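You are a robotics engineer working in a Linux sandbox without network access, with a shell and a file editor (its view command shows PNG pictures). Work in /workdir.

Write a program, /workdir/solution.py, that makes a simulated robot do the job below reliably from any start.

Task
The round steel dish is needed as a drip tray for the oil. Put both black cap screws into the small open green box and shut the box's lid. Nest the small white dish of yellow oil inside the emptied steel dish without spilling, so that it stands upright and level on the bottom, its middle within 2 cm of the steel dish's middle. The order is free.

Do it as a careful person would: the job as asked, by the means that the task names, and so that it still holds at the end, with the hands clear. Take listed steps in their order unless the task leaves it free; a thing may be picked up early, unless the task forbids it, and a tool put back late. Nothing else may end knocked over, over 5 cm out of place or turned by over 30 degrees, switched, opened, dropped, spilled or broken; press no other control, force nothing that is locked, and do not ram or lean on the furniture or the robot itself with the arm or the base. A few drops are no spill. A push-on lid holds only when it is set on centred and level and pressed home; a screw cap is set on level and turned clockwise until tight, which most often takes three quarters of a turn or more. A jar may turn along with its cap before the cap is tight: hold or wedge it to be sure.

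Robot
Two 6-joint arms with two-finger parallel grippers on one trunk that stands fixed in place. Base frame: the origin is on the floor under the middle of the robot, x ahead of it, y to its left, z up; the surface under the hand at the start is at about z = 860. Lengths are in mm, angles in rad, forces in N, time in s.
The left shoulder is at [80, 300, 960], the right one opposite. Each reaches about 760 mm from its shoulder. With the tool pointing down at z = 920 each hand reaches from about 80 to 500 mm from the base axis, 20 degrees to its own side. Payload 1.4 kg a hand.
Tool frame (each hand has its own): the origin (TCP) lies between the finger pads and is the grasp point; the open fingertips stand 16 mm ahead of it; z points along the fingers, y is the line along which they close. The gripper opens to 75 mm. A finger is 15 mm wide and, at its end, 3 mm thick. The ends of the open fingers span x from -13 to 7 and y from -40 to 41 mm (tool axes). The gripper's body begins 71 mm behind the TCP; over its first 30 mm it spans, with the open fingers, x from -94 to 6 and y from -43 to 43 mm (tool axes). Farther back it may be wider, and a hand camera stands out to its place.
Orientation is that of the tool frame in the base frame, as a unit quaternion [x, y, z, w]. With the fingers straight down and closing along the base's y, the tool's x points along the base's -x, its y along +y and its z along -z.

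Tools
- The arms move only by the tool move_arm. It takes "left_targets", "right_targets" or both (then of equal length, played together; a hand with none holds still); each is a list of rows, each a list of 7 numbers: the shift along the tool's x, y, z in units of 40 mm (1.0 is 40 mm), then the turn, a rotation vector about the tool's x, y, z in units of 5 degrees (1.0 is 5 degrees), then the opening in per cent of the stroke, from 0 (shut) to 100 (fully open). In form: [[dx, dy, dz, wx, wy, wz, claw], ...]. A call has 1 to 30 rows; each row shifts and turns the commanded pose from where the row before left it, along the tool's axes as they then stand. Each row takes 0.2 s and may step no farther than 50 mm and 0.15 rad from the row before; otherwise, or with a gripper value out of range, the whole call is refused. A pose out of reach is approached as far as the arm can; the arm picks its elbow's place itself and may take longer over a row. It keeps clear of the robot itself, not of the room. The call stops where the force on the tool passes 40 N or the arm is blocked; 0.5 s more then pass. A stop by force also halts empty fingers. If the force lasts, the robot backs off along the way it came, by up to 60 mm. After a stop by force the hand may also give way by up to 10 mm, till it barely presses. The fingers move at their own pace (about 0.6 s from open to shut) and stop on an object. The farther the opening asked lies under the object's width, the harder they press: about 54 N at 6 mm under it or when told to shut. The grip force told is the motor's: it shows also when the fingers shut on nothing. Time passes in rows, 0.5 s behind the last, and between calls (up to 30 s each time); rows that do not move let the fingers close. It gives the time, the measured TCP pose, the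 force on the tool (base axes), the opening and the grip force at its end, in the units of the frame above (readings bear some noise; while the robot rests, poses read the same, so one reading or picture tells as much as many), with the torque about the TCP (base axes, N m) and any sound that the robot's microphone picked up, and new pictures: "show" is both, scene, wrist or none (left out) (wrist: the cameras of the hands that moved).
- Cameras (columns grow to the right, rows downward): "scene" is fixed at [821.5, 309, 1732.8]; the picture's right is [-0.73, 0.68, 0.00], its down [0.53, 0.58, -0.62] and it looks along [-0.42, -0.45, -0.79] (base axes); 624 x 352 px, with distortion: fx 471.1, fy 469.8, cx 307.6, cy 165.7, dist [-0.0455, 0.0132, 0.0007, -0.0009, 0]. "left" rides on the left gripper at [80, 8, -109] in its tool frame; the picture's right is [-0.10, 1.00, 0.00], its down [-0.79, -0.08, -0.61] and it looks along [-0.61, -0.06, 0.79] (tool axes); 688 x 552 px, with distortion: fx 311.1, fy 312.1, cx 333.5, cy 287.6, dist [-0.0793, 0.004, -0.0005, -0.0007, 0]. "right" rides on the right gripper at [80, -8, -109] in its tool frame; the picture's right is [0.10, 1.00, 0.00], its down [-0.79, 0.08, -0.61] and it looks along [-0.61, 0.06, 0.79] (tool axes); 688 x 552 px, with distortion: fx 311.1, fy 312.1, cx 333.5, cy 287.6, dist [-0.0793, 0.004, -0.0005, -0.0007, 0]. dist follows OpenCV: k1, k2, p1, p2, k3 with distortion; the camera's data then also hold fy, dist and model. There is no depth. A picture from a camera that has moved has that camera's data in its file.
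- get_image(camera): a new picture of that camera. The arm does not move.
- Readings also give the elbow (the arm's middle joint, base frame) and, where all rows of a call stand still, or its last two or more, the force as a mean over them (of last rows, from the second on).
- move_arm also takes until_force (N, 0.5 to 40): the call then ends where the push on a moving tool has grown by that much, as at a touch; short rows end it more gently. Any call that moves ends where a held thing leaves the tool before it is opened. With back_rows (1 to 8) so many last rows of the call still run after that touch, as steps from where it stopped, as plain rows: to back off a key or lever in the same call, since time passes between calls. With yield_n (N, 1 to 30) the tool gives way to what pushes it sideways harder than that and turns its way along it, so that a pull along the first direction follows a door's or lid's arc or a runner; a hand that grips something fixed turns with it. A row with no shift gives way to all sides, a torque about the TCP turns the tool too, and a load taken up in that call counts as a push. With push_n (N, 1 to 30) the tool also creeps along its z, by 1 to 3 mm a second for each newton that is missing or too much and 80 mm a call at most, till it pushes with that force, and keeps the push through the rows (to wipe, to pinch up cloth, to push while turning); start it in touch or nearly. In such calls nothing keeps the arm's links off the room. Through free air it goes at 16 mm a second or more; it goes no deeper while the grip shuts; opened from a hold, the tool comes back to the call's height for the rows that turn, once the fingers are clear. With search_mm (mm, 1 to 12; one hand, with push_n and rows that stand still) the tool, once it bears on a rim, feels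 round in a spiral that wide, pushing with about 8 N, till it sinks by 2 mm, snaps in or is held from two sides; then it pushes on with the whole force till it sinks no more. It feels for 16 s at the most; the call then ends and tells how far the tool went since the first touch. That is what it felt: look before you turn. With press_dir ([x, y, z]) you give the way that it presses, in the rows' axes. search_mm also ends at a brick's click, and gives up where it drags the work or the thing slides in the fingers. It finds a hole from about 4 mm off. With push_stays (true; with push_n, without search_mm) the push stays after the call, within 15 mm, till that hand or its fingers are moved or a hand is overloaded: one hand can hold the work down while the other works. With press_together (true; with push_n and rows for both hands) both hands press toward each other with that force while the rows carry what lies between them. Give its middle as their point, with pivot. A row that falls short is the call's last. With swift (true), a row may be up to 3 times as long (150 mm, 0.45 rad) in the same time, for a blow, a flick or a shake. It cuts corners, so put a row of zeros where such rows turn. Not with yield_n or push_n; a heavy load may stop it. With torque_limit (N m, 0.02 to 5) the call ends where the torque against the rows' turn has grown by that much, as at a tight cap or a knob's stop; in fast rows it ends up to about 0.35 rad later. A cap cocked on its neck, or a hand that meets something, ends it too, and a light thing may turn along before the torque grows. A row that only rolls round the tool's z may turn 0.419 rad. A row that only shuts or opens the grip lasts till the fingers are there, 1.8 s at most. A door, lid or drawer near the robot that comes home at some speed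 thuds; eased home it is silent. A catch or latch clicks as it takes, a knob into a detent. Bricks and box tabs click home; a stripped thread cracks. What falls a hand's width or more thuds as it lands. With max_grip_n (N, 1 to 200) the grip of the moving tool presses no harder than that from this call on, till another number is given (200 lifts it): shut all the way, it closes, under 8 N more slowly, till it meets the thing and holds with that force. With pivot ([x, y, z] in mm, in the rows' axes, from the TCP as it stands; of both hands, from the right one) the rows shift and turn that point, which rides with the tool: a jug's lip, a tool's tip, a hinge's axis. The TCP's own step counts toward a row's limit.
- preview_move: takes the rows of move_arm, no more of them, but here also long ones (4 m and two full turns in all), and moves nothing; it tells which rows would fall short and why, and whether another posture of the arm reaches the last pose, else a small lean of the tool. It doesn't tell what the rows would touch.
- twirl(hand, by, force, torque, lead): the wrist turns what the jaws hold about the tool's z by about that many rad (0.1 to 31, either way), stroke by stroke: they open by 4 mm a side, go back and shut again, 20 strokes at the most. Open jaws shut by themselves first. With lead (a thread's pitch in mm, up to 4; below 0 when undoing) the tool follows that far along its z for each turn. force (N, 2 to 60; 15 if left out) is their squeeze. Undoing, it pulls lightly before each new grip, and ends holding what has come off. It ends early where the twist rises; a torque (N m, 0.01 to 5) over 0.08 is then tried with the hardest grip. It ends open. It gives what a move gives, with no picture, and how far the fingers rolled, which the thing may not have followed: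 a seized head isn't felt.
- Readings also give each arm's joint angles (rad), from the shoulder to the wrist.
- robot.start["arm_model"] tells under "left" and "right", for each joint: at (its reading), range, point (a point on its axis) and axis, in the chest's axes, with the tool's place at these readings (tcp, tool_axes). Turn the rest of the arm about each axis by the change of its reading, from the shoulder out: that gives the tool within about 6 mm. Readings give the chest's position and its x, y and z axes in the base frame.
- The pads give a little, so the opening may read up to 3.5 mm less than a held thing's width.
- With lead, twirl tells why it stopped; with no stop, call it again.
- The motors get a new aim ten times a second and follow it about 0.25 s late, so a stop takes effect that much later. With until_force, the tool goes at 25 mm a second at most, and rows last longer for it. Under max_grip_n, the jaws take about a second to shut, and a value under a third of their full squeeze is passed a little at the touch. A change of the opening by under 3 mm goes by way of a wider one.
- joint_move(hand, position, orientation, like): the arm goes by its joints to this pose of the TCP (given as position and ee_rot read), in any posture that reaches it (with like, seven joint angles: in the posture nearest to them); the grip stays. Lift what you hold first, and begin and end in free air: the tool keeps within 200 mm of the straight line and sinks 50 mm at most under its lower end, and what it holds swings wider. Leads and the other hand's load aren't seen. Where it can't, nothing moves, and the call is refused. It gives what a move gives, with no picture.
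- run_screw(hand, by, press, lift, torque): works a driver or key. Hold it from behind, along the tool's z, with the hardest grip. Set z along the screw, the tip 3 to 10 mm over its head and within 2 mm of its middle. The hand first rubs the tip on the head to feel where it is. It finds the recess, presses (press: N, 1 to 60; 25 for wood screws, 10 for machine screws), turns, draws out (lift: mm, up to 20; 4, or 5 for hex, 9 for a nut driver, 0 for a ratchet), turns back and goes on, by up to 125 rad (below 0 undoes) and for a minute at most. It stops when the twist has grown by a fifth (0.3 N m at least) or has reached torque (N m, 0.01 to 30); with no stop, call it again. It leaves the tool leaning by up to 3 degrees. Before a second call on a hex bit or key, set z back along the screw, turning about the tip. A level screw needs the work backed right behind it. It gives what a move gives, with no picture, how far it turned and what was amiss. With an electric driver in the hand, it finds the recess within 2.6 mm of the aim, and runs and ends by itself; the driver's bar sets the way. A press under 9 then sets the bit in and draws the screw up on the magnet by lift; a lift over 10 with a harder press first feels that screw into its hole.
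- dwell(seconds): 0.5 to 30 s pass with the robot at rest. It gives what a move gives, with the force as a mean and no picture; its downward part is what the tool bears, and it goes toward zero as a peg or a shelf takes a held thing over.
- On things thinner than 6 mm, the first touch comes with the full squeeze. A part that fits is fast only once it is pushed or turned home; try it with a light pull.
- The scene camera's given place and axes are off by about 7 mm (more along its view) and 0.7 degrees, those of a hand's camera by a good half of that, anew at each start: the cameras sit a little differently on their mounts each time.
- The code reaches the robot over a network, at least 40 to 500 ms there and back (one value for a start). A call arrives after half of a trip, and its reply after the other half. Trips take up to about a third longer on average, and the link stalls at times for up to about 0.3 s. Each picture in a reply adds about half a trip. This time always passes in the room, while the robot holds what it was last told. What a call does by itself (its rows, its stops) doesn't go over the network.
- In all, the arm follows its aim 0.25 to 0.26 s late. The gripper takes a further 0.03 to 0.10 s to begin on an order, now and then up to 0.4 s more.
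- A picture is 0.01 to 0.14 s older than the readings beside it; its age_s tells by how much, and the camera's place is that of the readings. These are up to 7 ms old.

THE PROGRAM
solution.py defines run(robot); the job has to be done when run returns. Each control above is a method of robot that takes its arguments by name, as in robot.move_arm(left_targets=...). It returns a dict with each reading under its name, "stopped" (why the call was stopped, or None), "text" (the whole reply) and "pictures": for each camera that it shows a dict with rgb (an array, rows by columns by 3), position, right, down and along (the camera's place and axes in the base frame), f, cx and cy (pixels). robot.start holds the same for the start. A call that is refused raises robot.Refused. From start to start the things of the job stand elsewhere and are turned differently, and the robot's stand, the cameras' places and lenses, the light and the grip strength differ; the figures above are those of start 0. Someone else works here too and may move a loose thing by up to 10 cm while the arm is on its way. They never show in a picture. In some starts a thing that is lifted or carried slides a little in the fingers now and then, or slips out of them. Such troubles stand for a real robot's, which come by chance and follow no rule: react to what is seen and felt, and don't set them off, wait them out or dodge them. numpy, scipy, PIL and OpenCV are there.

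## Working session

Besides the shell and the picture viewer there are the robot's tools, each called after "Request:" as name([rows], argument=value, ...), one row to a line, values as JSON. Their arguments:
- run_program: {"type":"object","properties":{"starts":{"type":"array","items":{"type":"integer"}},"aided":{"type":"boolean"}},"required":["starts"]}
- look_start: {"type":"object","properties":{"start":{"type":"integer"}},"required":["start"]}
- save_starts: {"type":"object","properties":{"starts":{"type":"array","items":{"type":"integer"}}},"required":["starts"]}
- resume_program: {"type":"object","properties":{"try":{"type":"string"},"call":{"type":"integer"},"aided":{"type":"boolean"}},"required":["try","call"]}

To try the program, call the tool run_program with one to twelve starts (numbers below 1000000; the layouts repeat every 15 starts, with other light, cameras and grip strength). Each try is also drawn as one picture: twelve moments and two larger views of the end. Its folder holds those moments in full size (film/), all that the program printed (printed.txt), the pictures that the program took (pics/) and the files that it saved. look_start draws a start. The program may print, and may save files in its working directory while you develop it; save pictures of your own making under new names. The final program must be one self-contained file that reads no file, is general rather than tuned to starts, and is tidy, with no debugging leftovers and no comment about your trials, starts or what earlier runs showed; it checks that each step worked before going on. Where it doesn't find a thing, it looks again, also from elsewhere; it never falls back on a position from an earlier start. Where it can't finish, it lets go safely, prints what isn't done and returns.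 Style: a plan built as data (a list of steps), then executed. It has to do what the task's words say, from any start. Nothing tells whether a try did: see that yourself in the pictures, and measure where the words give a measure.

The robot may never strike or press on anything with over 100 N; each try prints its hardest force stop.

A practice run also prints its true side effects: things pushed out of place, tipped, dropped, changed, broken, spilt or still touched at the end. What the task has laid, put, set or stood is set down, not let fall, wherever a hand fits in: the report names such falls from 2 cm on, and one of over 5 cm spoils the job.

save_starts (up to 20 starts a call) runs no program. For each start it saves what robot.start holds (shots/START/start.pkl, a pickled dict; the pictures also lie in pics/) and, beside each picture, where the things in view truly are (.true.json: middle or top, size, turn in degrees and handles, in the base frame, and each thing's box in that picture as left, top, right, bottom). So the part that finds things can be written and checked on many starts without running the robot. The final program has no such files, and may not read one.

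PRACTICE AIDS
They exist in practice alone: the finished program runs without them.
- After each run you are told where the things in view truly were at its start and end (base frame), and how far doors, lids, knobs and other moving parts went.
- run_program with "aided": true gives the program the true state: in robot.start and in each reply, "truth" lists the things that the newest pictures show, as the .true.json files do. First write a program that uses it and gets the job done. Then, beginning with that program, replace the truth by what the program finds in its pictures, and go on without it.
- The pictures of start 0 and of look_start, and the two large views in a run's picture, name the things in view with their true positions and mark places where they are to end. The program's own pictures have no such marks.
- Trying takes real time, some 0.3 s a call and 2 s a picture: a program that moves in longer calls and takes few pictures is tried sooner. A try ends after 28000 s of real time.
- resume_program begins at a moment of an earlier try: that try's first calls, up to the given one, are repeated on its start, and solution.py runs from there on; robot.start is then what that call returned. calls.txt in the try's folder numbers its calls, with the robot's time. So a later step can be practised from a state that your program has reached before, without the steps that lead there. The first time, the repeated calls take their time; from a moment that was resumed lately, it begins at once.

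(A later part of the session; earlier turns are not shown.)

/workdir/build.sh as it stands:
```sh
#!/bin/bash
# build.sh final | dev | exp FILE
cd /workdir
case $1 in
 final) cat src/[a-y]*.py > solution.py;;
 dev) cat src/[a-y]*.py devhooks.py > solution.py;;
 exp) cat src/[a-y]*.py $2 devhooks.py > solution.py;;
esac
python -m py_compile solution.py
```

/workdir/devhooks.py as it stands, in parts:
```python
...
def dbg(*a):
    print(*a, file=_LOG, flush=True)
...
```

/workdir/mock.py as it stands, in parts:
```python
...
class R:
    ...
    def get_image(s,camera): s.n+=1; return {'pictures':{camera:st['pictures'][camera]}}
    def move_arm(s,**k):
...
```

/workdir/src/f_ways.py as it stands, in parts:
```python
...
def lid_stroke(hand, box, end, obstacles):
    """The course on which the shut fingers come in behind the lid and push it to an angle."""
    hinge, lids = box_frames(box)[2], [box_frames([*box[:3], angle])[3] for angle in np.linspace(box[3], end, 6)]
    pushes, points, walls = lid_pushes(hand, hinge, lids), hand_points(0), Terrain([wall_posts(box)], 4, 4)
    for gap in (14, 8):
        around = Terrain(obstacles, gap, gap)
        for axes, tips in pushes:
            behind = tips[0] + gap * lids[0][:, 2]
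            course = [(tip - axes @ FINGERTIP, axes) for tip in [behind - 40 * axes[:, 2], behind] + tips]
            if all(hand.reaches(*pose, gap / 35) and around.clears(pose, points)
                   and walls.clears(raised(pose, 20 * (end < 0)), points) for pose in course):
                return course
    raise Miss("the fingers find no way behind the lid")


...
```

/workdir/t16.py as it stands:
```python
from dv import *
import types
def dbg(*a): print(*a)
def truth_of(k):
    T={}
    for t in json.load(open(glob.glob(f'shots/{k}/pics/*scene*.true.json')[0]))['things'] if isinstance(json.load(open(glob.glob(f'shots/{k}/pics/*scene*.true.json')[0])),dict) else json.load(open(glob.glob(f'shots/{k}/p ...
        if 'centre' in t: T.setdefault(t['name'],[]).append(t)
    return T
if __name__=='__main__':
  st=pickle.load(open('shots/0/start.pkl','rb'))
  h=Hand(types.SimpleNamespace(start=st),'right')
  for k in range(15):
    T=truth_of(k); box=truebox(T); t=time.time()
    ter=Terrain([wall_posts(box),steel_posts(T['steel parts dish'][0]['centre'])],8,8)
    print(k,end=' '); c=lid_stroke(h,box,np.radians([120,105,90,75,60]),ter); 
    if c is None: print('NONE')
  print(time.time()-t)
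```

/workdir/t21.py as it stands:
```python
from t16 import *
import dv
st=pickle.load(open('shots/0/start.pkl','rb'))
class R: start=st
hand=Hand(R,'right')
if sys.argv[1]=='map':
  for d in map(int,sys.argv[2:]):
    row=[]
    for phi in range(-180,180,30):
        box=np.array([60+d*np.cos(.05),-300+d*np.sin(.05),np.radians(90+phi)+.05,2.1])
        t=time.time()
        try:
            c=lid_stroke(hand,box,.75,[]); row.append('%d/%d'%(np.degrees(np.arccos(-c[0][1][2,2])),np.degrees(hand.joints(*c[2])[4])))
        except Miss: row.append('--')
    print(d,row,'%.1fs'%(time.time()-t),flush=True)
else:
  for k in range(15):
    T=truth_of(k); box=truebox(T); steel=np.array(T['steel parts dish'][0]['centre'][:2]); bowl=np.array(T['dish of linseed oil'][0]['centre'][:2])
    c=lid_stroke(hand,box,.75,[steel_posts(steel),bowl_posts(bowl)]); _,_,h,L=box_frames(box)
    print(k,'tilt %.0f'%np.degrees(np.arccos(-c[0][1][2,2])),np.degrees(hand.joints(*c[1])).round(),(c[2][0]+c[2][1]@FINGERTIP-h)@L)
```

```bash
cd /workdir && sed -i 's/for gap in (14, 8):/for gap, least_bend in ((14, 0.4), (8, 0.3)):/; s/hand.reaches(\*pose, gap \/ 35)/hand.reaches(*pose, least_bend)/' src/f_ways.py && (python t21.py all | sed -n 5p & python t21.py map 600 630 650 670 700; wait) && ./build.sh dev
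```

```text
600 ['51/0', '51/13', '45/21', '48/31', '71/55', '71/53', '88/-63', '71/-53', '71/-55', '48/-31', '45/-21', '51/-13'] 3.9s
4 tilt 83 [ 25.  13.  18.   5. -49. -53.] [15.  45.  24.4]
630 ['48/0', '51/24', '51/23', '57/36', '77/57', '71/41', '--', '71/-41', '77/-57', '57/-36', '51/-23', '51/-24'] 3.4s
650 ['51/0', '57/26', '51/23', '63/39', '77/45', '85/36', '--', '85/-36', '77/-45', '63/-39', '51/-23', '57/-26'] 3.3s
670 ['57/-12', '57/25', '57/25', '63/27', '68/27', '85/35', '--', '85/-35', '68/-27', '63/-27', '57/-25', '57/-25'] 3.0s
700 ['63/0', '60/14', '60/14', '71/29', '74/17', '85/43', '--', '85/-43', '74/-17', '71/-29', '60/-14', '60/-14'] 2.6s
```

Request:
run_program(starts=[4,9,2,6,12,10], aided=true)

```text
start 4: the program ran to its end; ended at 198 s after 100 calls; force stops 0; side effects: none; picture: runs/017_start4/film.png
truly, at the start (base frame, mm): cap screw middle [580.0, 25.0, 890.0], turned -90.0 degrees; cap screw middle [580.0, -25.0, 890.0], turned -90.0 degrees; cap screw box lid middle [724.0, -176.0, 941.0], turned to 120.0 degrees (shut 0.0, open 150.0); dish of linseed oil middle [485.0, 163.0, 875.0], turned 97.0 degrees; parts dish top [580.0, 0.0, 874.0], turned -90.0 degrees; cap screw box middle [684.0, -193.0, 887.0], turned 113.0 degrees; steel parts dish middle [580.0, 0.0, 881.0], turned -90.0 degrees; button middle [756.0, -350.0, 884.0], slid to -0.0 (shut 0.0, open 2.0); lock washer box lid middle [753.0, 249.0, 903.0], turned to -0.0 degrees (shut 0.0, open 150.0); lock washer box middle [755.0, 249.0, 881.0], turned -100.0 degrees; wood moisture meter middle [775.0, -350.0, 872.0], turned -90.0 degrees; taper plug box middle [793.0, 144.0, 887.0], turned -91.0 degrees; taper plug box lid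 middle [795.0, 144.0, 914.0], turned to -0.0 degrees (shut 0.0, open 150.0); parts scale tare button middle [739.0, -565.0, 879.0], slid to -0.0 (shut 0.0, open 2.0)
truly, at the end (base frame, mm): cap screw box top [684.0, -194.0, 862.0], turned 111.0 degrees; cap screw box lid middle [682.0, -195.0, 915.0], turned to -0.0 degrees (shut 0.0, open 150.0); dish of linseed oil middle [586.0, -5.0, 889.0], turned 98.0 degrees; parts dish top [580.0, 0.0, 874.0], turned -90.0 degrees; cap screw box middle [684.0, -194.0, 887.0], turned 111.0 degrees; steel parts dish middle [580.0, 0.0, 881.0], turned -90.0 degrees; lock washer box lid middle [753.0, 249.0, 903.0], turned to -0.0 degrees (shut 0.0, open 150.0); lock washer box middle [755.0, 249.0, 881.0], turned -100.0 degrees; button middle [756.0, -350.0, 884.0], slid to -0.0 (shut 0.0, open 2.0); wood moisture meter middle [775.0, -350.0, 872.0], turned -90.0 degrees; taper plug box lid middle [795.0, 144.0, 914.0], turned to -0.0 degrees (shut 0.0, open 150.0); taper plug box middle [793.0, 144.0, 887.0], turned -91.0 degrees
truly, parts that move: cap screw box lid turns from 0 (shut) to 150 (open) degrees: 120 at the start, -0 to 120 on the way, -0 at the end; button slides from 0 (shut) to 2 (open) mm: -0 at the start, -0 to -0 on the way, -0 at the end; lock washer box lid turns from 0 (shut) to 150 (open) degrees: -0 at the start, -0 to -0 on the way, -0 at the end; taper plug box lid turns from 0 (shut) to 150 (open) degrees: -0 at the start, -0 to -0 on the way, -0 at the end; parts scale tare button slides from 0 (shut) to 2 (open) mm: -0 at the start, -0 to -0 on the way, -0 at the end; clamp arm turns from 0 (shut) to 90 (open) degrees: -0 at the start, -0 to -0 on the way, -0 at the end; clamp lever turns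 from 0 (shut) to 40 (open) degrees: -0 at the start, -0 to -0 on the way, -0 at the end
The job is done.

start 9: the program ran to its end; ended at 238 s after 125 calls; force stops 0; side effects: spilled 12 ml or g; something was spilt; picture: runs/017_start9/film.png
truly, at the start (base frame, mm): cap screw middle [580.0, -75.0, 890.0], turned -90.0 degrees; cap screw middle [580.0, -125.0, 890.0], turned -90.0 degrees; cap screw box lid middle [670.0, -343.0, 941.0], turned to 120.0 degrees (shut 0.0, open 150.0); dish of linseed oil middle [610.0, 62.0, 875.0], turned 6.0 degrees; parts dish top [580.0, -100.0, 874.0], turned -90.0 degrees; steel parts dish middle [580.0, -100.0, 881.0], turned -90.0 degrees; cap screw box middle [713.0, -343.0, 887.0], turned -89.0 degrees; lock washer box lid middle [753.0, 149.0, 903.0], turned to -0.0 degrees (shut 0.0, open 150.0); lock washer box middle [755.0, 149.0, 881.0], turned -100.0 degrees; button middle [756.0, -450.0, 884.0], slid to -0.0 (shut 0.0, open 2.0); wood moisture meter middle [775.0, -450.0, 872.0], turned -90.0 degrees
truly, at the end (base frame, mm): cap screw box top [713.0, -342.0, 862.0], turned -102.0 degrees; cap screw box lid middle [715.0, -342.0, 915.0], turned to -0.0 degrees (shut 0.0, open 150.0); dish of linseed oil middle [580.0, -97.0, 889.0], turned 4.0 degrees; parts dish top [580.0, -100.0, 874.0], turned -90.0 degrees; steel parts dish middle [580.0, -100.0, 881.0], turned -90.0 degrees; cap screw box middle [713.0, -342.0, 887.0], turned -102.0 degrees; lock washer box lid middle [753.0, 149.0, 903.0], turned to -0.0 degrees (shut 0.0, open 150.0); button middle [756.0, -450.0, 884.0], slid to -0.0 (shut 0.0, open 2.0); lock washer box middle [755.0, 149.0, 881.0], turned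 -100.0 degrees; wood moisture meter middle [775.0, -450.0, 872.0], turned -90.0 degrees
truly, parts that move: cap screw box lid turns from 0 (shut) to 150 (open) degrees: 120 at the start, -0 to 141 on the way, -0 at the end; lock washer box lid turns from 0 (shut) to 150 (open) degrees: -0 at the start, -0 to -0 on the way, -0 at the end; button slides from 0 (shut) to 2 (open) mm: -0 at the start, -0 to -0 on the way, -0 at the end; taper plug box lid turns from 0 (shut) to 150 (open) degrees: -0 at the start, -0 to -0 on the way, -0 at the end; clamp arm turns from 0 (shut) to 90 (open) degrees: -0 at the start, -0 to -0 on the way, -0 at the end; clamp lever turns from 0 (shut) to 40 (open) degrees: -0 at the start, -0 to -0 on the way, -0 at the end; parts scale tare button slides from 0 (shut) to 2 (open) mm: -0 at the start, -0 to -0 on the way, -0 at the end
nest_bowl: the bowl slipped out of the fingers
nest_bowl: the fingers did not get the bowl's wall
The job is done.

start 2: the program ran to its end; ended at 197 s after 94 calls; force stops 0; side effects: none; picture: runs/017_start2/film.png
truly, at the start (base frame, mm): cap screw middle [580.0, -25.0, 890.0], turned -90.0 degrees; cap screw box top [624.0, -350.0, 862.0], turned 46.0 degrees; cap screw middle [580.0, -75.0, 890.0], turned -90.0 degrees; cap screw box lid middle [655.0, -380.0, 941.0], turned to 120.0 degrees (shut 0.0, open 150.0); dish of linseed oil middle [541.0, 118.0, 875.0], turned -74.0 degrees; parts dish top [580.0, -50.0, 874.0], turned -90.0 degrees; cap screw box middle [624.0, -350.0, 887.0], turned 46.0 degrees; steel parts dish middle [580.0, -50.0, 881.0], turned -90.0 degrees; lock washer box lid middle [753.0, 199.0, 903.0], turned to -0.0 degrees (shut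 0.0, open 150.0); lock washer box middle [755.0, 199.0, 881.0], turned -100.0 degrees; button middle [756.0, -400.0, 884.0], slid to -0.0 (shut 0.0, open 2.0); wood moisture meter middle [775.0, -400.0, 872.0], turned -90.0 degrees; taper plug box middle [793.0, 94.0, 887.0], turned -91.0 degrees; taper plug box lid middle [795.0, 94.0, 914.0], turned to -0.0 degrees (shut 0.0, open 150.0)
truly, at the end (base frame, mm): cap screw box top [628.0, -353.0, 862.0], turned 47.0 degrees; cap screw box lid middle [627.0, -351.0, 915.0], turned to -0.0 degrees (shut 0.0, open 150.0); dish of linseed oil middle [580.0, -51.0, 889.0], turned -74.0 degrees; parts dish top [580.0, -50.0, 874.0], turned -90.0 degrees; cap screw box middle [628.0, -353.0, 887.0], turned 47.0 degrees; steel parts dish middle [580.0, -50.0, 881.0], turned -90.0 degrees; lock washer box lid middle [753.0, 199.0, 903.0], turned to -0.0 degrees (shut 0.0, open 150.0); button middle [756.0, -400.0, 884.0], slid to -0.0 (shut 0.0, open 2.0); lock washer box middle [755.0, 199.0, 881.0], turned -100.0 degrees; wood moisture meter middle [775.0, -400.0, 872.0], turned -90.0 degrees
truly, parts that move: cap screw box lid turns from 0 (shut) to 150 (open) degrees: 120 at the start, -0 to 120 on the way, -0 at the end; lock washer box lid turns from 0 (shut) to 150 (open) degrees: -0 at the start, -0 to -0 on the way, -0 at the end; button slides from 0 (shut) to 2 (open) mm: -0 at the start, -0 to -0 on the way, -0 at the end; taper plug box lid turns from 0 (shut) to 150 (open) degrees: -0 at the start, -0 to -0 on the way, -0 at the end; clamp arm turns from 0 (shut) to 90 (open) degrees: -0 at the start, -0 to -0 on the way, -0 at the end; clamp lever turns from 0 (shut) to 40 (open) degrees: -0 at the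 start, -0 to -0 on the way, -0 at the end; parts scale tare button slides from 0 (shut) to 2 (open) mm: -0 at the start, -0 to -0 on the way, -0 at the end
The job is done.

start 6: the program ran to its end; ended at 165 s after 92 calls; force stops 0; side effects: none; picture: runs/017_start6/film.png
truly, at the start (base frame, mm): cap screw middle [530.0, -75.0, 890.0], turned -90.0 degrees; cap screw box top [682.0, -243.0, 862.0], turned -179.0 degrees; cap screw middle [530.0, -125.0, 890.0], turned -90.0 degrees; cap screw box lid middle [681.0, -200.0, 941.0], turned to 120.0 degrees (shut 0.0, open 150.0); dish of linseed oil middle [511.0, 176.0, 875.0], turned 117.0 degrees; parts dish top [530.0, -100.0, 874.0], turned -90.0 degrees; steel parts dish middle [530.0, -100.0, 881.0], turned -90.0 degrees; cap screw box middle [682.0, -243.0, 887.0], turned -179.0 degrees; lock washer box lid middle [703.0, 149.0, 903.0], turned to -0.0 degrees (shut 0.0, open 150.0); lock washer box middle [705.0, 149.0, 881.0], turned -100.0 degrees; button middle [706.0, -450.0, 884.0], slid to -0.0 (shut 0.0, open 2.0); wood moisture meter middle [725.0, -450.0, 872.0], turned -90.0 degrees; screw bag middle [851.0, 267.0, 871.0], turned -90.0 degrees; taper plug box middle [743.0, 44.0, 887.0], turned -91.0 degrees; taper plug box lid middle [745.0, 44.0, 914.0], turned to -0.0 degrees (shut 0.0, open 150.0)
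truly, at the end (base frame, mm): cap screw box top [683.0, -242.0, 862.0], turned -179.0 degrees; cap screw box lid middle [683.0, -245.0, 915.0], turned to -0.0 degrees (shut 0.0, open 150.0); dish of linseed oil middle [531.0, -104.0, 889.0], turned 115.0 degrees; parts dish top [530.0, -100.0, 874.0], turned -90.0 degrees; steel parts dish middle [530.0, -100.0, 881.0], turned -90.0 degrees; cap screw box middle [683.0, -242.0, 887.0], turned -179.0 degrees; lock washer box lid middle [703.0, 149.0, 903.0], turned to -0.0 degrees (shut 0.0, open 150.0); button middle [706.0, -450.0, 884.0], slid to -0.0 (shut 0.0, open 2.0); lock washer box middle [705.0, 149.0, 881.0], turned -100.0 degrees; wood moisture meter middle [725.0, -450.0, 872.0], turned -90.0 degrees
truly, parts that move: cap screw box lid turns from 0 (shut) to 150 (open) degrees: 120 at the start, -0 to 120 on the way, -0 at the end; lock washer box lid turns from 0 (shut) to 150 (open) degrees: -0 at the start, -0 to -0 on the way, -0 at the end; button slides from 0 (shut) to 2 (open) mm: -0 at the start, -0 to -0 on the way, -0 at the end; taper plug box lid turns from 0 (shut) to 150 (open) degrees: -0 at the start, -0 to -0 on the way, -0 at the end; clamp arm turns from 0 (shut) to 90 (open) degrees: -0 at the start, -0 to -0 on the way, -0 at the end; clamp lever turns from 0 (shut) to 40 (open) degrees: -0 at the start, -0 to -0 on the way, -0 at the end
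The job is done.

start 12: the program ran to its end; ended at 197 s after 96 calls; force stops 0; side effects: none; picture: runs/017_start12/film.png
truly, at the start (base frame, mm): cap screw middle [630.0, 75.0, 890.0], turned -90.0 degrees; cap screw box top [504.0, -171.0, 862.0], turned 150.0 degrees; cap screw middle [630.0, 25.0, 890.0], turned -90.0 degrees; cap screw box lid middle [526.0, -134.0, 941.0], turned to 120.0 degrees (shut 0.0, open 150.0); dish of linseed oil middle [652.0, 258.0, 875.0], turned -41.0 degrees; parts dish top [630.0, 50.0, 874.0], turned -90.0 degrees; cap screw box middle [504.0, -171.0, 887.0], turned 150.0 degrees; steel parts dish middle [630.0, 50.0, 881.0], turned -90.0 degrees; lock washer box lid middle [803.0, 299.0, 903.0], turned to -0.0 degrees (shut 0.0, open 150.0); lock washer box middle [805.0, 299.0, 881.0], turned -100.0 degrees; button middle [806.0, -300.0, 884.0], slid to -0.0 (shut 0.0, open 2.0); wood moisture meter middle [825.0, -300.0, 872.0], turned -90.0 degrees; parts scale tare button middle [789.0, -515.0, 879.0], slid to -0.0 (shut 0.0, open 2.0)
truly, at the end (base frame, mm): cap screw box top [502.0, -174.0, 862.0], turned 151.0 degrees; cap screw box lid middle [501.0, -175.0, 915.0], turned to -0.0 degrees (shut 0.0, open 150.0); dish of linseed oil middle [629.0, 48.0, 889.0], turned -43.0 degrees; parts dish top [630.0, 50.0, 874.0], turned -90.0 degrees; cap screw box middle [502.0, -174.0, 887.0], turned 151.0 degrees; steel parts dish middle [630.0, 50.0, 881.0], turned -90.0 degrees; lock washer box lid middle [803.0, 299.0, 903.0], turned to -0.0 degrees (shut 0.0, open 150.0); lock washer box middle [805.0, 299.0, 881.0], turned -100.0 degrees
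truly, parts that move: cap screw box lid turns from 0 (shut) to 150 (open) degrees: 120 at the start, -0 to 121.3 on the way, -0 at the end; lock washer box lid turns from 0 (shut) to 150 (open) degrees: -0 at the start, -0 to -0 on the way, -0 at the end; button slides from 0 (shut) to 2 (open) mm: -0 at the start, -0 to -0 on the way, -0 at the end; parts scale tare button slides from 0 (shut) to 2 (open) mm: -0 at the start, -0 to -0 on the way, -0 at the end; taper plug box lid turns from 0 (shut) to 150 (open) degrees: -0 at the start, -0 to -0 on the way, -0 at the end; clamp arm turns from 0 (shut) to 90 (open) degrees: -0 at the start, -0 to -0 on the way, -0 at the end; clamp lever turns from 0 (shut) to 40 (open) degrees: -0 at the start, -0 to -0 on the way, -0 at the end
The job is done.

start 10: the program ran to its end; ended at 206 s after 91 calls; force stops 0; side effects: none; picture: runs/017_start10/film.png
truly, at the start (base frame, mm): cap screw middle [580.0, -25.0, 890.0], turned -90.0 degrees; cap screw box top [565.0, -344.0, 862.0], turned 52.0 degrees; cap screw middle [580.0, -75.0, 890.0], turned -90.0 degrees; cap screw box lid middle [599.0, -371.0, 941.0], turned to 120.0 degrees (shut 0.0, open 150.0); dish of linseed oil middle [493.0, 254.0, 875.0], turned 97.0 degrees; parts dish top [580.0, -50.0, 874.0], turned -90.0 degrees; cap screw box middle [565.0, -344.0, 887.0], turned 52.0 degrees; steel parts dish middle [580.0, -50.0, 881.0], turned -90.0 degrees; lock washer box lid middle [753.0, 199.0, 903.0], turned to -0.0 degrees (shut 0.0, open 150.0); button middle [756.0, -400.0, 884.0], slid to -0.0 (shut 0.0, open 2.0); lock washer box middle [755.0, 199.0, 881.0], turned -100.0 degrees; wood moisture meter middle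 [775.0, -400.0, 872.0], turned -90.0 degrees; taper plug box middle [793.0, 94.0, 887.0], turned -91.0 degrees; taper plug box lid middle [795.0, 94.0, 914.0], turned to -0.0 degrees (shut 0.0, open 150.0)
truly, at the end (base frame, mm): cap screw box top [563.0, -346.0, 862.0], turned 52.0 degrees; cap screw box lid middle [562.0, -345.0, 915.0], turned to -0.0 degrees (shut 0.0, open 150.0); dish of linseed oil middle [582.0, -55.0, 889.0], turned 97.0 degrees; parts dish top [580.0, -50.0, 874.0], turned -90.0 degrees; cap screw box middle [563.0, -346.0, 887.0], turned 52.0 degrees; steel parts dish middle [580.0, -50.0, 881.0], turned -90.0 degrees; lock washer box lid middle [753.0, 199.0, 903.0], turned to -0.0 degrees (shut 0.0, open 150.0); button middle [756.0, -400.0, 884.0], slid to -0.0 (shut 0.0, open 2.0); lock washer box middle [755.0, 199.0, 881.0], turned -100.0 degrees; wood moisture meter middle [775.0, -400.0, 872.0], turned -90.0 degrees
truly, parts that move: cap screw box lid turns from 0 (shut) to 150 (open) degrees: 120 at the start, -0 to 120.1 on the way, -0 at the end; lock washer box lid turns from 0 (shut) to 150 (open) degrees: -0 at the start, -0 to -0 on the way, -0 at the end; button slides from 0 (shut) to 2 (open) mm: -0 at the start, -0 to -0 on the way, -0 at the end; taper plug box lid turns from 0 (shut) to 150 (open) degrees: -0 at the start, -0 to -0 on the way, -0 at the end; clamp arm turns from 0 (shut) to 90 (open) degrees: -0 at the start, -0 to -0 on the way, -0 at the end; clamp lever turns from 0 (shut) to 40 (open) degrees: -0 at the start, -0 to -0 on the way, -0 at the end; parts scale tare button slides from 0 (shut) to 2 (open) mm: -0 at the start, -0 to -0 on the way, -0 at the end
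The job is done.
```

```bash
cd /workdir && cut -c1-170 runs/017_start9/dbg.txt | awk '/pick_bowl/{n++} n>=1'
```

```text
===== pick_bowl
#70 t143.1 l 18r 387.8mm -> [545.6 -65.3 994.7] F [-6.5  5.3 -2.5] w 25.8 
  v16 find_steel lv [4.3 1.5] -9.0 n [ 578.6 -107.3] [] m0.75/240
#72 t146.7 l 8r 136.7mm -> [ 564.4   66.8 1002.8] F [ 7.  -2.9  1.9] w 25.8 
  v17 find_bowl lv [3.3 1.8] -7.7 n [611.8  58.8] [] m0.95/213
  bowl_pinch [601.4 100.9 891.1] tilt 48 q [-19.  51.  70.  23.   3. -25.] open 26.0 
#74 t150.3 l 11r 104.4mm -> [600.5  99.4 929.6] F [ 0.7 -0.9  1.5] w 25.8 
  v18 find_bowl lv [3.6 1.8] -10.7 n [614.5  58.2] [] m0.97/193
#76 t152.0 l 2r 5.8mm -> [602.1  99.8 929. ] F [-5.4  1.8  0.1] w 25.8 
#77 t153.2 l 2r 3.7mm -> [604.8 100.3 932. ] F [ 1.5 -0.4  0.4] w 25.8 
#78 t154.7 l 4r 20.3mm -> [604.5 100.3 917.2] F [-0.6  0.6  1.2] w 25.8 
#79 t156.2 l 4r 14.2mm -> [603.7 100.7 902.1] F [ 0.1 -0.7  0.7] w 25.8 
   TRUE dish of linseed oil [609.0, 62.0, 877.0] 5.0 4 
#80 t157.6 l 2r 0.0mm -> [603.4 100.6 900.2] F [-3.5  1.7  0.4] w 7.0 
===== seat_bowl
   TRUE dish of linseed oil [604.0, 65.0, 925.0] 5.0 3 
#81 t160.5 l 11r 80.0mm -> [599.5 103.5 950.6] F [ 0.4 -0.6 -3.7] w 7.0 
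   TRUE dish of linseed oil [601.0, 40.0, 875.0] 10.0 0 
#82 t163.4 l 16r 173.1mm -> [584.2   8.9 966.7] F [ 4.2 -2.1  1.2] w 0.0 stopped in row 11 (left hand): the held thing left the tool; the commanded pose is now the measur
!!!!! nest_bowl: the bowl slipped out of the fingers
===== regroup
===== pick_bowl
#83 t166.5 l 12r 102.1mm -> [ 544.6  -74.4 1014.3] F [-5.   4.5 -2.1] w 26.0 
  v19 find_steel lv [4.1 0.4] -10.9 n [ 578.8 -108.6] [] m0.80/240
#85 t169.7 l 6r 71.5mm -> [ 559.2   -7.  1002. ] F [-3.7  2.7 -2.6] w 26.0 
  v20 find_bowl lv [4.2 1.1] -10.4 n [598.7  36.6] [] m0.63/240
  bowl_pinch [595.8  79.9 891.1] tilt 48 q [-20.  50.  68.  24.  -4. -18.] open 26.0 
#87 t173.7 l 11r 125.3mm -> [597.2  80.6 937.5] F [ 1.3 -1.1  2.3] w 26.0 
  v21 find_bowl NONE
#89 t176.9 l 8r 86.4mm -> [ 557.7   56.2 1004.9] F [-1.6  1.7 -0.5] w 26.0 
  v22 find_bowl lv [3.4 1.8] -6.5 n [603.3  35.3] [] m0.71/211
#91 t180.1 l 8r 94.5mm -> [601.3  79.6 928.6] F [-3.2 -0.4  1.5] w 26.0 
  v23 find_bowl NONE
#93 t183.2 l 8r 88.9mm -> [ 562.2   54.7 1000.8] F [-1.5  1.6 -1. ] w 26.0 
  v24 find_bowl lv [3.3 2. ] -6.1 n [602.7  34.7] [] m0.72/212
#95 t186.4 l 9r 88.2mm -> [601.9  78.7 930. ] F [ 2.1 -0.1  1.9] w 26.0 
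#96 t188.1 l 5r 19.0mm -> [599.7  79.3 912.1] F [ 0.3 -0.7  2.7] w 26.0 
#97 t189.6 l 4r 13.9mm -> [598.8  79.9 896.6] F [0.2 0.5 2.7] w 26.0 
#98 t190.8 l 2r 5.2mm -> [598.5  76.3 895.1] F [2.4 0.6 0.4] w 26.0 
#99 t192.1 l 2r 13.2mm -> [600.3  78.5 895.8] F [ 3.6 -1.4 -0.4] w 26.0 
   TRUE dish of linseed oil [601.0, 44.0, 876.0] 7.0 3 
#100 t193.4 l 2r 0.0mm -> [600.3  78.3 895.8] F [ 1.9 -0.1  0.1] w 10.4 
!!!!! nest_bowl: the fingers did not get the bowl's wall
===== regroup
   TRUE dish of linseed oil [601.0, 43.0, 875.0] 9.0 0 
#101 t194.7 l 2r 0.0mm -> [600.3  78.3 895.9] F [ 1.4 -1.9 -1.9] w 18.5 
#102 t196.4 l 5r 31.2mm -> [599.7  79.3 923.1] F [-1.8  1.1 -2.7] w 18.5 
===== pick_bowl
#103 t199.2 l 10r 182.8mm -> [ 543.1  -84.  1005.6] F [0.4 0.6 1.8] w 26.3 
  v25 find_steel lv [4.  0.6] -11.1 n [ 579.5 -107.2] [] m0.80/240
#105 t202.3 l 8r 140.3mm -> [ 563.4   57.1 1005.2] F [-10.1   3.3  -4.7] w 26.3 
  v26 find_bowl lv [3.5 1.9] -6.1 n [602.5  38.4] [] m0.72/223
  bowl_pinch [563.6  19.2 891.1] tilt 48 q [-30.  51.  70.  23.  -4.  25.] open 26.0 
#107 t206.2 l 11r 91.5mm -> [562.7  17.7 927.7] F [ 4.1 -1.4  2.1] w 26.3 
  v27 find_bowl lv [ 2.6 -0.8] -6.7 n [603.4  31.1] [] m0.69/199
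#109 t208.3 l 3r 7.5mm -> [563.   12.3 926.5] F [-6.1  3.5 -0.6] w 26.3 
  v28 find_bowl lv [ 2.5 -1. ] -5.5 n [601.8  32.5] [] m0.67/207
#111 t210.5 l 4r 19.6mm -> [563.7  14.  910.2] F [-1.4  0.6  2.1] w 26.3 
#112 t212.0 l 4r 13.9mm -> [562.9  11.5 898.1] F [-0.2  0.2  1.7] w 26.3 
#113 t213.1 l 2r 4.5mm -> [563.4  14.3 895.6] F [ 1.3 -1.2  2.6] w 26.3 
   TRUE dish of linseed oil [604.0, 40.0, 875.0] 4.0 1 
#114 t214.5 l 2r 0.0mm -> [565.7  13.8 897.2] F [ 0.8 -0.7  1.8] w 8.7 
===== seat_bowl
   TRUE dish of linseed oil [598.0, 43.0, 922.0] 4.0 4 
#115 t217.6 l 11r 81.2mm -> [561.5  16.9 945.9] F [ 0.1  0.6 -4.1] w 8.7 
   TRUE dish of linseed oil [578.0, -96.0, 934.0] 3.0 2 
#116 t221.2 l 14r 146.1mm -> [ 539.6 -126.7  960.6] F [-9.9 10.9 -4.5] w 8.7 
   TRUE dish of linseed oil [579.0, -96.0, 938.0] 3.0 2 
  v29 find_steel lv [4.1 0.4] -10.3 n [ 575.8 -108.5] [] m0.77/173
   TRUE dish of linseed oil [580.0, -97.0, 940.0] 4.0 1 
#118 t223.3 l 3r 18.0mm -> [ 539.3 -126.7  966.2] F [ 10.5 -10.1   1.3] w 8.7 
   TRUE dish of linseed oil [583.0, -100.0, 907.0] 4.0 2 
#119 t225.4 l 6r 54.5mm -> [ 542.  -129.6  931.2] F [-5.4  5.8 -0.5] w 8.7 
   TRUE dish of linseed oil [580.0, -97.0, 889.0] 4.0 1 
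#120 t227.3 l 6r 13.7mm -> [ 538.4 -127.2  914. ] F [ 1.2 -0.3  0.1] w 8.7 
   TRUE dish of linseed oil [580.0, -97.0, 889.0] 4.0 0 
#121 t228.6 l 2r 0.0mm -> [ 540.  -128.5  915.8] F [ 1.  -0.9 -0.3] w 25.8 
#122 t230.8 l 7r 41.9mm -> [ 542.3 -128.6  960.9] F [-10.6  10.   -3.7] w 25.8 
===== check_bowl
#123 t233.2 l 8r 79.7mm -> [ 542.4  -80.  1011.9] F [ 5.3 -4.3  1.1] w 25.8 
  v30 find_steel lv [4.  0.4] -12.5 n [ 580.8 -106.2] [] m0.69/240
  v30 find_bowl lv [4.2 0.6] -26.2 n [ 580.2 -103.7] [] m0.69/214
#125 t238.3 l 17r 401.2mm -> [ 391.3  300.8 1025.5] F [ 2.1 -0.7 -0.1] w 25.8 
!!!!! The job is done.
```

View /workdir/runs/017_start9/film.png

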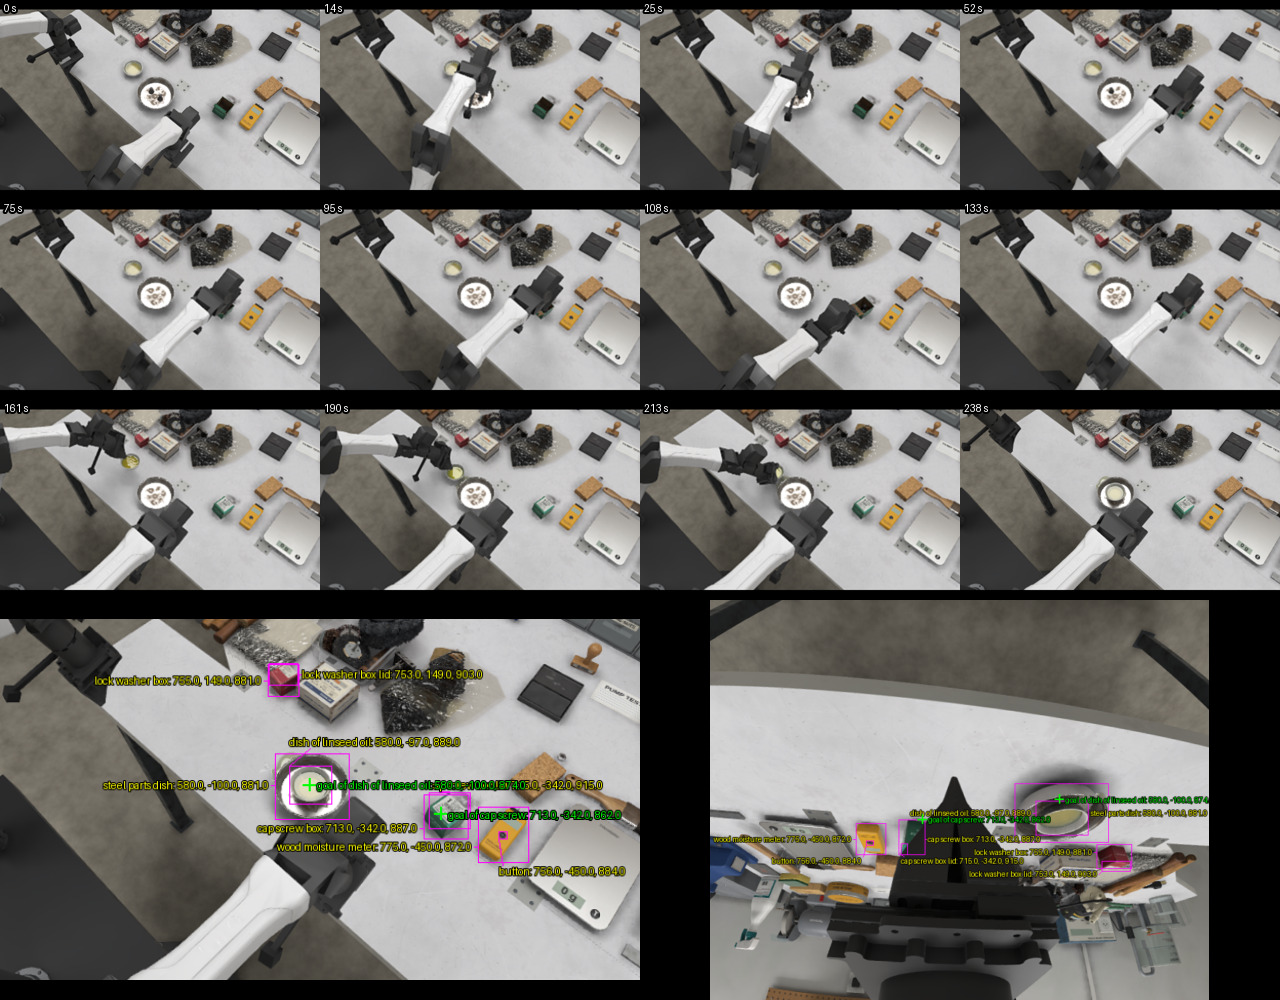

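```bash
cd /workdir && ls runs/017_start9 | grep -v '^v[0-9]' ; ls runs/017_start9/pics | tail -5; sed -n 80,84p runs/017_start9/calls.txt | cut -c1-400; for k in 016_start8 016_start3 017_start4 017_start9 017_start2 017_start6 017_start12 017_start10; do echo $k; awk '/pick_bowl/{n++} n==1' runs/$k/dbg.txt | grep -E "bowl_pinch|TRUE dish|find_bowl| w [0-9]\.[0-9]" | head -9 | cut -c1-110 | sed -n '2,9p'; done
```

```text
calls.txt
dbg.txt
film
film.png
pics
printed.txt
solution.py
135_left.png
143_left.json
143_left.png
151_left.json
151_left.png
80 157.6 s move_arm
81 160.5 s move_arm
82 163.4 s move_arm
83 166.5 s move_arm
84 166.7 s get_image
016_start8
  bowl_pinch [451.9 162.5 892.2] tilt 43 q [-17.  81. 110.  18.  -1. -23.] open 26.0 
  v19 find_bowl lv [-0.4 -2.2] 5.7 n [462.7 118. ] [] m0.94/194
   TRUE dish of linseed oil [457.0, 116.0, 877.0] 173.0 5 
#82 t159.1 l 2r 0.0mm -> [454.2 158.5 887.1] F [-1.9  0.5  3.1] w 3.6 
   TRUE dish of linseed oil [452.0, 119.0, 930.0] 173.0 4 
#83 t162.1 l 11r 77.5mm -> [449.5 160.1 943.3] F [ 0.1  1.2 -6.1] w 3.6 
   TRUE dish of linseed oil [578.0, -48.0, 935.0] 173.0 3 
#84 t166.7 l 19r 208.9mm -> [575.8  -5.1 950.3] F [-12.6   8.2  -5. ] w 3.6 
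016_start3
  bowl_pinch [406.4 289.8 895.6] tilt 23 q [  4.  84. 106.  45.  -2. -39.] open 26.0 
  v18 find_bowl lv [2.2 4.6] -5.6 n [437.4 262.8] [] m0.97/209
   TRUE dish of linseed oil [436.0, 262.0, 876.0] 48.0 3 
#71 t153.3 l 2r 0.0mm -> [406.8 292.3 900.3] F [-0.9 -0.8  2.6] w 4.0 
   TRUE dish of linseed oil [429.0, 263.0, 934.0] 48.0 2 
#72 t156.4 l 11r 75.1mm -> [400.6 292.3 960.4] F [-0.8  0.3 -4.8] w 3.6 
   TRUE dish of linseed oil [531.0, -46.0, 934.0] 48.0 4 
#73 t163.3 l 30r 335.6mm -> [498.9 -26.1 962.4] F [-8.3  6.7 -5.4] w 3.6 
017_start4
  bowl_pinch [473.8 210.6 892.2] tilt 43 q [-10.  79. 108.  18.   1. -25.] open 26.0 
  v19 find_bowl lv [-2.1 -5.3] 15.3 n [494.2 167.2] [] m0.96/198
  v20 find_bowl lv [-1.9 -5.2] 14.9 n [493.9 166.7] [] m0.98/201
   TRUE dish of linseed oil [485.0, 162.0, 876.0] 96.0 3 
#88 t170.6 l 2r 0.0mm -> [477.8 204.6 878. ] F [-1.7  1.1  0.6] w 4.2 
   TRUE dish of linseed oil [476.0, 165.0, 930.0] 96.0 1 
#89 t173.7 l 11r 77.6mm -> [469.4 207.9 933.7] F [ 0.2 -0.5 -4.6] w 4.0 
   TRUE dish of linseed oil [582.0, 1.0, 939.0] 98.0 3 
017_start9
  bowl_pinch [601.4 100.9 891.1] tilt 48 q [-19.  51.  70.  23.   3. -25.] open 26.0 
  v18 find_bowl lv [3.6 1.8] -10.7 n [614.5  58.2] [] m0.97/193
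   TRUE dish of linseed oil [609.0, 62.0, 877.0] 5.0 4 
#80 t157.6 l 2r 0.0mm -> [603.4 100.6 900.2] F [-3.5  1.7  0.4] w 7.0 
   TRUE dish of linseed oil [604.0, 65.0, 925.0] 5.0 3 
#81 t160.5 l 11r 80.0mm -> [599.5 103.5 950.6] F [ 0.4 -0.6 -3.7] w 7.0 
   TRUE dish of linseed oil [601.0, 40.0, 875.0] 10.0 0 
#82 t163.4 l 16r 173.1mm -> [584.2   8.9 966.7] F [ 4.2 -2.1  1.2] w 0.0 stopped in row 11 (left hand): the he
017_start2
  bowl_pinch [535.2 161.8 892.2] tilt 43 q [-13.  65.  89.  23.  -3. -20.] open 26.0 
  v19 find_bowl lv [ 1.  -1.5] 0.4 n [547. 117.] [] m0.94/206
   TRUE dish of linseed oil [541.0, 119.0, 875.0] -74.0 1 
#82 t170.7 l 2r 0.0mm -> [539.2 160.1 893.8] F [-0.7 -1.   1.8] w 3.4 
   TRUE dish of linseed oil [536.0, 121.0, 928.0] -74.0 2 
#83 t173.7 l 11r 80.0mm -> [534.1 162.6 948.5] F [-0.4 -0.3 -3.3] w 3.0 
   TRUE dish of linseed oil [577.0, -47.0, 937.0] -74.0 1 
#84 t177.8 l 16r 177.1mm -> [573.1  -7.8 958.6] F [-10.1   6.1  -4.6] w 3.0 
017_start6
  bowl_pinch [498.3 212.2 893.2] tilt 38 q [ -8.  72.  96.  28.  -2. -24.] open 26.0 
  v18 find_bowl lv [0.8 3.6] -9.8 n [510.7 174.4] [] m0.94/200
  v19 find_bowl lv [0.7 3.7] -11.0 n [510.7 174.1] [] m0.94/203
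   TRUE dish of linseed oil [510.0, 177.0, 876.0] 115.0 1 
#80 t137.9 l 2r 0.0mm -> [495.5 213.4 904.8] F [-3.   0.5  2.2] w 2.2 
   TRUE dish of linseed oil [503.0, 180.0, 929.0] 116.0 1 
#81 t140.7 l 11r 77.9mm -> [489.6 215.8 961.3] F [ 3.1 -0.4 -3.2] w 2.2 
   TRUE dish of linseed oil [528.0, -97.0, 933.0] 115.0 4 
017_start12
  bowl_pinch [633.6 296.6 893.2] tilt 38 q [  2.  44.  52.  45.  -3. -24.] open 26.0 
  v20 find_bowl lv [2.3 3.5] -11.6 n [657.2 258.9] [] m0.95/201
   TRUE dish of linseed oil [651.0, 259.0, 876.0] -42.0 3 
#84 t169.9 l 2r 0.0mm -> [634.8 294.4 904.5] F [0.  0.9 2.1] w 3.8 
   TRUE dish of linseed oil [646.0, 259.0, 929.0] -43.0 2 
#85 t172.9 l 11r 66.0mm -> [630.5 294.7 958.9] F [-9.6 -0.3 -4.3] w 3.6 
   TRUE dish of linseed oil [625.0, 49.0, 935.0] -43.0 0 
#86 t177.8 l 20r 219.1mm -> [608.1  76.6 968. ] F [-1.   0.4 -0.8] w 3.6 
017_start10
  bowl_pinch [474.7 287.7 893.2] tilt 38 q [  2.  78. 104.  27.  -2. -24.] open 26.0 
  v19 find_bowl lv [-1.1  4.6] -11.8 n [493.2 255.8] [] m0.94/199
  v20 find_bowl lv [-1.3  4.7] -12.5 n [493.2 255.7] [] m0.96/200
   TRUE dish of linseed oil [494.0, 254.0, 876.0] 97.0 4 
#80 t175.9 l 2r 0.0mm -> [471.7 291.9 905.8] F [-0.5  0.1  1.5] w 2.7 
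   TRUE dish of linseed oil [486.0, 255.0, 930.0] 97.0 2 
#81 t179.0 l 11r 77.0mm -> [465.2 292.4 962.5] F [ 0.3 -0.4 -4.5] w 2.7 
   TRUE dish of linseed oil [579.0, -47.0, 929.0] 96.0 4 
```

```bash
cd /workdir && cat > e7.py <<'EOF'
def run(robot):
    for i in range(8):
        r = robot.dwell(seconds=0.6)
        dbg(r['time_s'], r['left_position'], r['left_grip_width'], r['left_gripper_force'], [(t['centre'], t.get('tilt')) for t in r['truth'] if t['name'].startswith('dish of')])
        if i in (0, 7):
            p = robot.get_image(camera='left')['pictures']['left']; cv2.imwrite(f'w{i}.png', p['rgb'][..., ::-1])
    dbg(r['text'])
EOF
./build.sh exp e7.py
```

```text
(no output)
```

Request:
resume_program(try="017_start9", call=81, aided=true)

```text
start 9: the program ran to its end; ended at 173 s after 13 calls; force stops 0; side effects: oil dish is still touched; picture: runs/018_start9/film.png
truly, at the start (base frame, mm): cap screw middle [580.0, -75.0, 890.0], turned -90.0 degrees; cap screw middle [580.0, -125.0, 890.0], turned -90.0 degrees; cap screw box lid middle [670.0, -343.0, 941.0], turned to 120.0 degrees (shut 0.0, open 150.0); dish of linseed oil middle [610.0, 62.0, 875.0], turned 6.0 degrees; parts dish top [580.0, -100.0, 874.0], turned -90.0 degrees; steel parts dish middle [580.0, -100.0, 881.0], turned -90.0 degrees; cap screw box middle [713.0, -343.0, 887.0], turned -89.0 degrees; lock washer box lid middle [753.0, 149.0, 903.0], turned to -0.0 degrees (shut 0.0, open 150.0); lock washer box middle [755.0, 149.0, 881.0], turned -100.0 degrees; button middle [756.0, -450.0, 884.0], slid to -0.0 (shut 0.0, open 2.0); wood moisture meter middle [775.0, -450.0, 872.0], turned -90.0 degrees
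truly, at the end (base frame, mm): cap screw box top [713.0, -342.0, 862.0], turned -102.0 degrees; cap screw box lid middle [715.0, -342.0, 915.0], turned to -0.0 degrees (shut 0.0, open 150.0); dish of linseed oil middle [604.0, 66.0, 927.0], turned 5.0 degrees; parts dish top [580.0, -100.0, 874.0], turned -90.0 degrees; lock washer box lid middle [753.0, 149.0, 903.0], turned to -0.0 degrees (shut 0.0, open 150.0); lock washer box middle [755.0, 149.0, 881.0], turned -100.0 degrees; taper plug box lid middle [795.0, 44.0, 914.0], turned to -0.0 degrees (shut 0.0, open 150.0); taper plug box middle [793.0, 44.0, 887.0], turned -91.0 degrees; steel parts dish middle [580.0, -100.0, 881.0], turned -90.0 degrees; rusty cup brush middle [904.0, 148.0, 898.0], turned 160.0 degrees; screw bag middle [901.0, 267.0, 871.0], turned -90.0 degrees; stripping disc middle [928.0, 77.0, 905.0], turned -91.0 degrees; clamp lever middle [919.0, -20.0, 869.0], turned to -0.0 degrees (shut 0.0, open 40.0); clamp arm middle [924.0, -22.0, 894.0], turned to -0.0 degrees (shut 0.0, open 90.0); cap screw box middle [713.0, -342.0, 887.0], turned -102.0 degrees; old file handle middle [949.0, 25.0, 878.0], turned -89.0 degrees
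truly, parts that move: cap screw box lid turns from 0 (shut) to 150 (open) degrees: 120 at the start, -0 to 141 on the way, -0 at the end; lock washer box lid turns from 0 (shut) to 150 (open) degrees: -0 at the start, -0 to -0 on the way, -0 at the end; button slides from 0 (shut) to 2 (open) mm: -0 at the start, -0 to -0 on the way, -0 at the end; taper plug box lid turns from 0 (shut) to 150 (open) degrees: -0 at the start, -0 to -0 on the way, -0 at the end; clamp arm turns from 0 (shut) to 90 (open) degrees: -0 at the start, -0 to -0 on the way, -0 at the end; clamp lever turns from 0 (shut) to 40 (open) degrees: -0 at the start, -0 to -0 on the way, -0 at the end; parts scale tare button slides from 0 (shut) to 2 (open) mm: -0 at the start, -0 to -0 on the way, -0 at the end
```

```bash
cd /workdir && cut -c1-200 runs/018_start9/dbg.txt | head -40; python -c "
import cv2,numpy as np
a=[cv2.imread(f'runs/018_start9/w{i}.png')[100:420,130:560] for i in (0,7)]
cv2.imwrite('pics/a.png',cv2.resize(np.hstack(a),None,fx=1.5,fy=1.5))"
```

```text
   TRUE cap screw [703.0, -353.0, 878.0] -86.0 0 
   TRUE cap screw [726.0, -344.0, 878.0] -59.0 0 
   TRUE cap screw box [713.0, -342.0, 887.0] -102.0 0 
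   TRUE cap screw box lid [715.0, -342.0, 915.0]   -0.0
   TRUE dish of linseed oil [604.0, 65.0, 925.0] 5.0 3 
   TRUE steel parts dish [580.0, -100.0, 881.0] -90.0 0 
162.8 [599.6, 103.3, 951.0] 7.0 54.7 [([604.0, 65.0, 925.0], 3)]
   TRUE dish of linseed oil [604.0, 65.0, 926.0] 5.0 3 
164.6 [599.6, 103.5, 951.2] 7.0 55.2 [([604.0, 65.0, 926.0], 3)]
   TRUE dish of linseed oil [604.0, 66.0, 926.0] 5.0 3 
165.8 [599.7, 103.6, 951.3] 7.0 54.9 [([604.0, 66.0, 926.0], 3)]
167.1 [599.7, 103.6, 951.5] 7.0 54.6 [([604.0, 66.0, 926.0], 3)]
168.5 [599.8, 103.6, 951.7] 7.0 54.6 [([604.0, 66.0, 926.0], 3)]
169.8 [599.9, 103.7, 952.2] 7.0 55.5 [([604.0, 66.0, 926.0], 3)]
171.1 [599.9, 103.7, 952.4] 7.0 54.7 [([604.0, 66.0, 926.0], 3)]
   TRUE dish of linseed oil [604.0, 66.0, 927.0] 5.0 3 
172.4 [600.0, 103.7, 952.5] 7.0 55.0 [([604.0, 66.0, 927.0], 3)]
time_s: 172.4
left_position: [600.0, 103.7, 952.5]
left_ee_rot: [-0.065, 0.909, -0.152, 0.382]
left_ft_force: [1.6, 0.4, -3.3]
left_mean force: [0.59, -0.68, -2.93]
left_ft_torque: [0.03, -0.04, -0.01]
left_grip_width: 7.0
left_gripper_force: 55.0
left_joint angles: [0.318, 0.607, 0.0, 1.346, 0.342, 1.578, 0.456]
left_elbow: [222.1, 246.9, 1176.8]
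right_position: [390.8, -301.9, 1022.8]
right_ee_rot: [-0.002, 0.984, 0.0, 0.181]
right_ft_force: [1.7, 0.1, 1.4]
right_mean force: [2.75, -0.4, 1.27]
right_ft_torque: [0.01, -0.05, -0.02]
right_grip_width: 0.0
right_gripper_force: 41.4
right_joint angles: [-0.005, 0.066, 0.0, 1.587, 1.126, 1.569, -0.01]
right_elbow: [97.0, -300.1, 1222.9]
chest position: [0.0, -0.0, 960.0]
chest axes: [[1.0, 0.0, 0.0], [0.0, 1.0, 0.0], [0.0, 0.0, 1.0]]
```

View /workdir/pics/a.png

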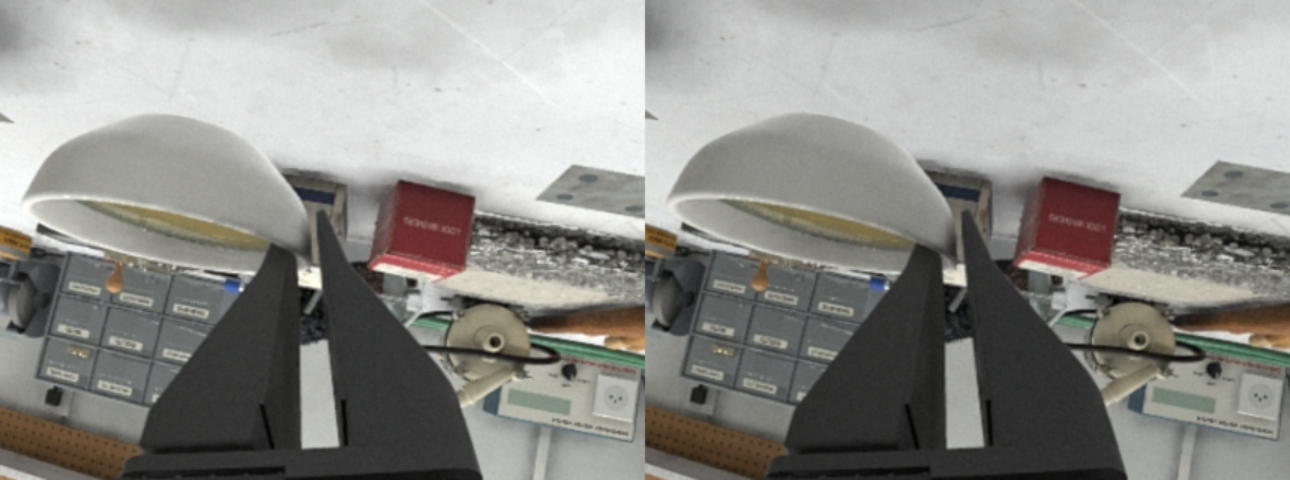

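```bash
cd /workdir && cat > e7.py <<'EOF'
def run(robot):
    r = robot.start
    A = Rotation.from_quat(r['left_ee_rot']).as_matrix()
    d = A.T @ np.array([-30, -168, 14.0]) / 40 / 15
    for i in range(5):
        r = robot.move_arm(left_targets=[[*d.tolist(), 0, 0, 0, 0]] * 3)
        if r['stopped']: dbg(r['text'][:400]); break
EOF
./build.sh exp e7.py
```

```text
(no output)
```

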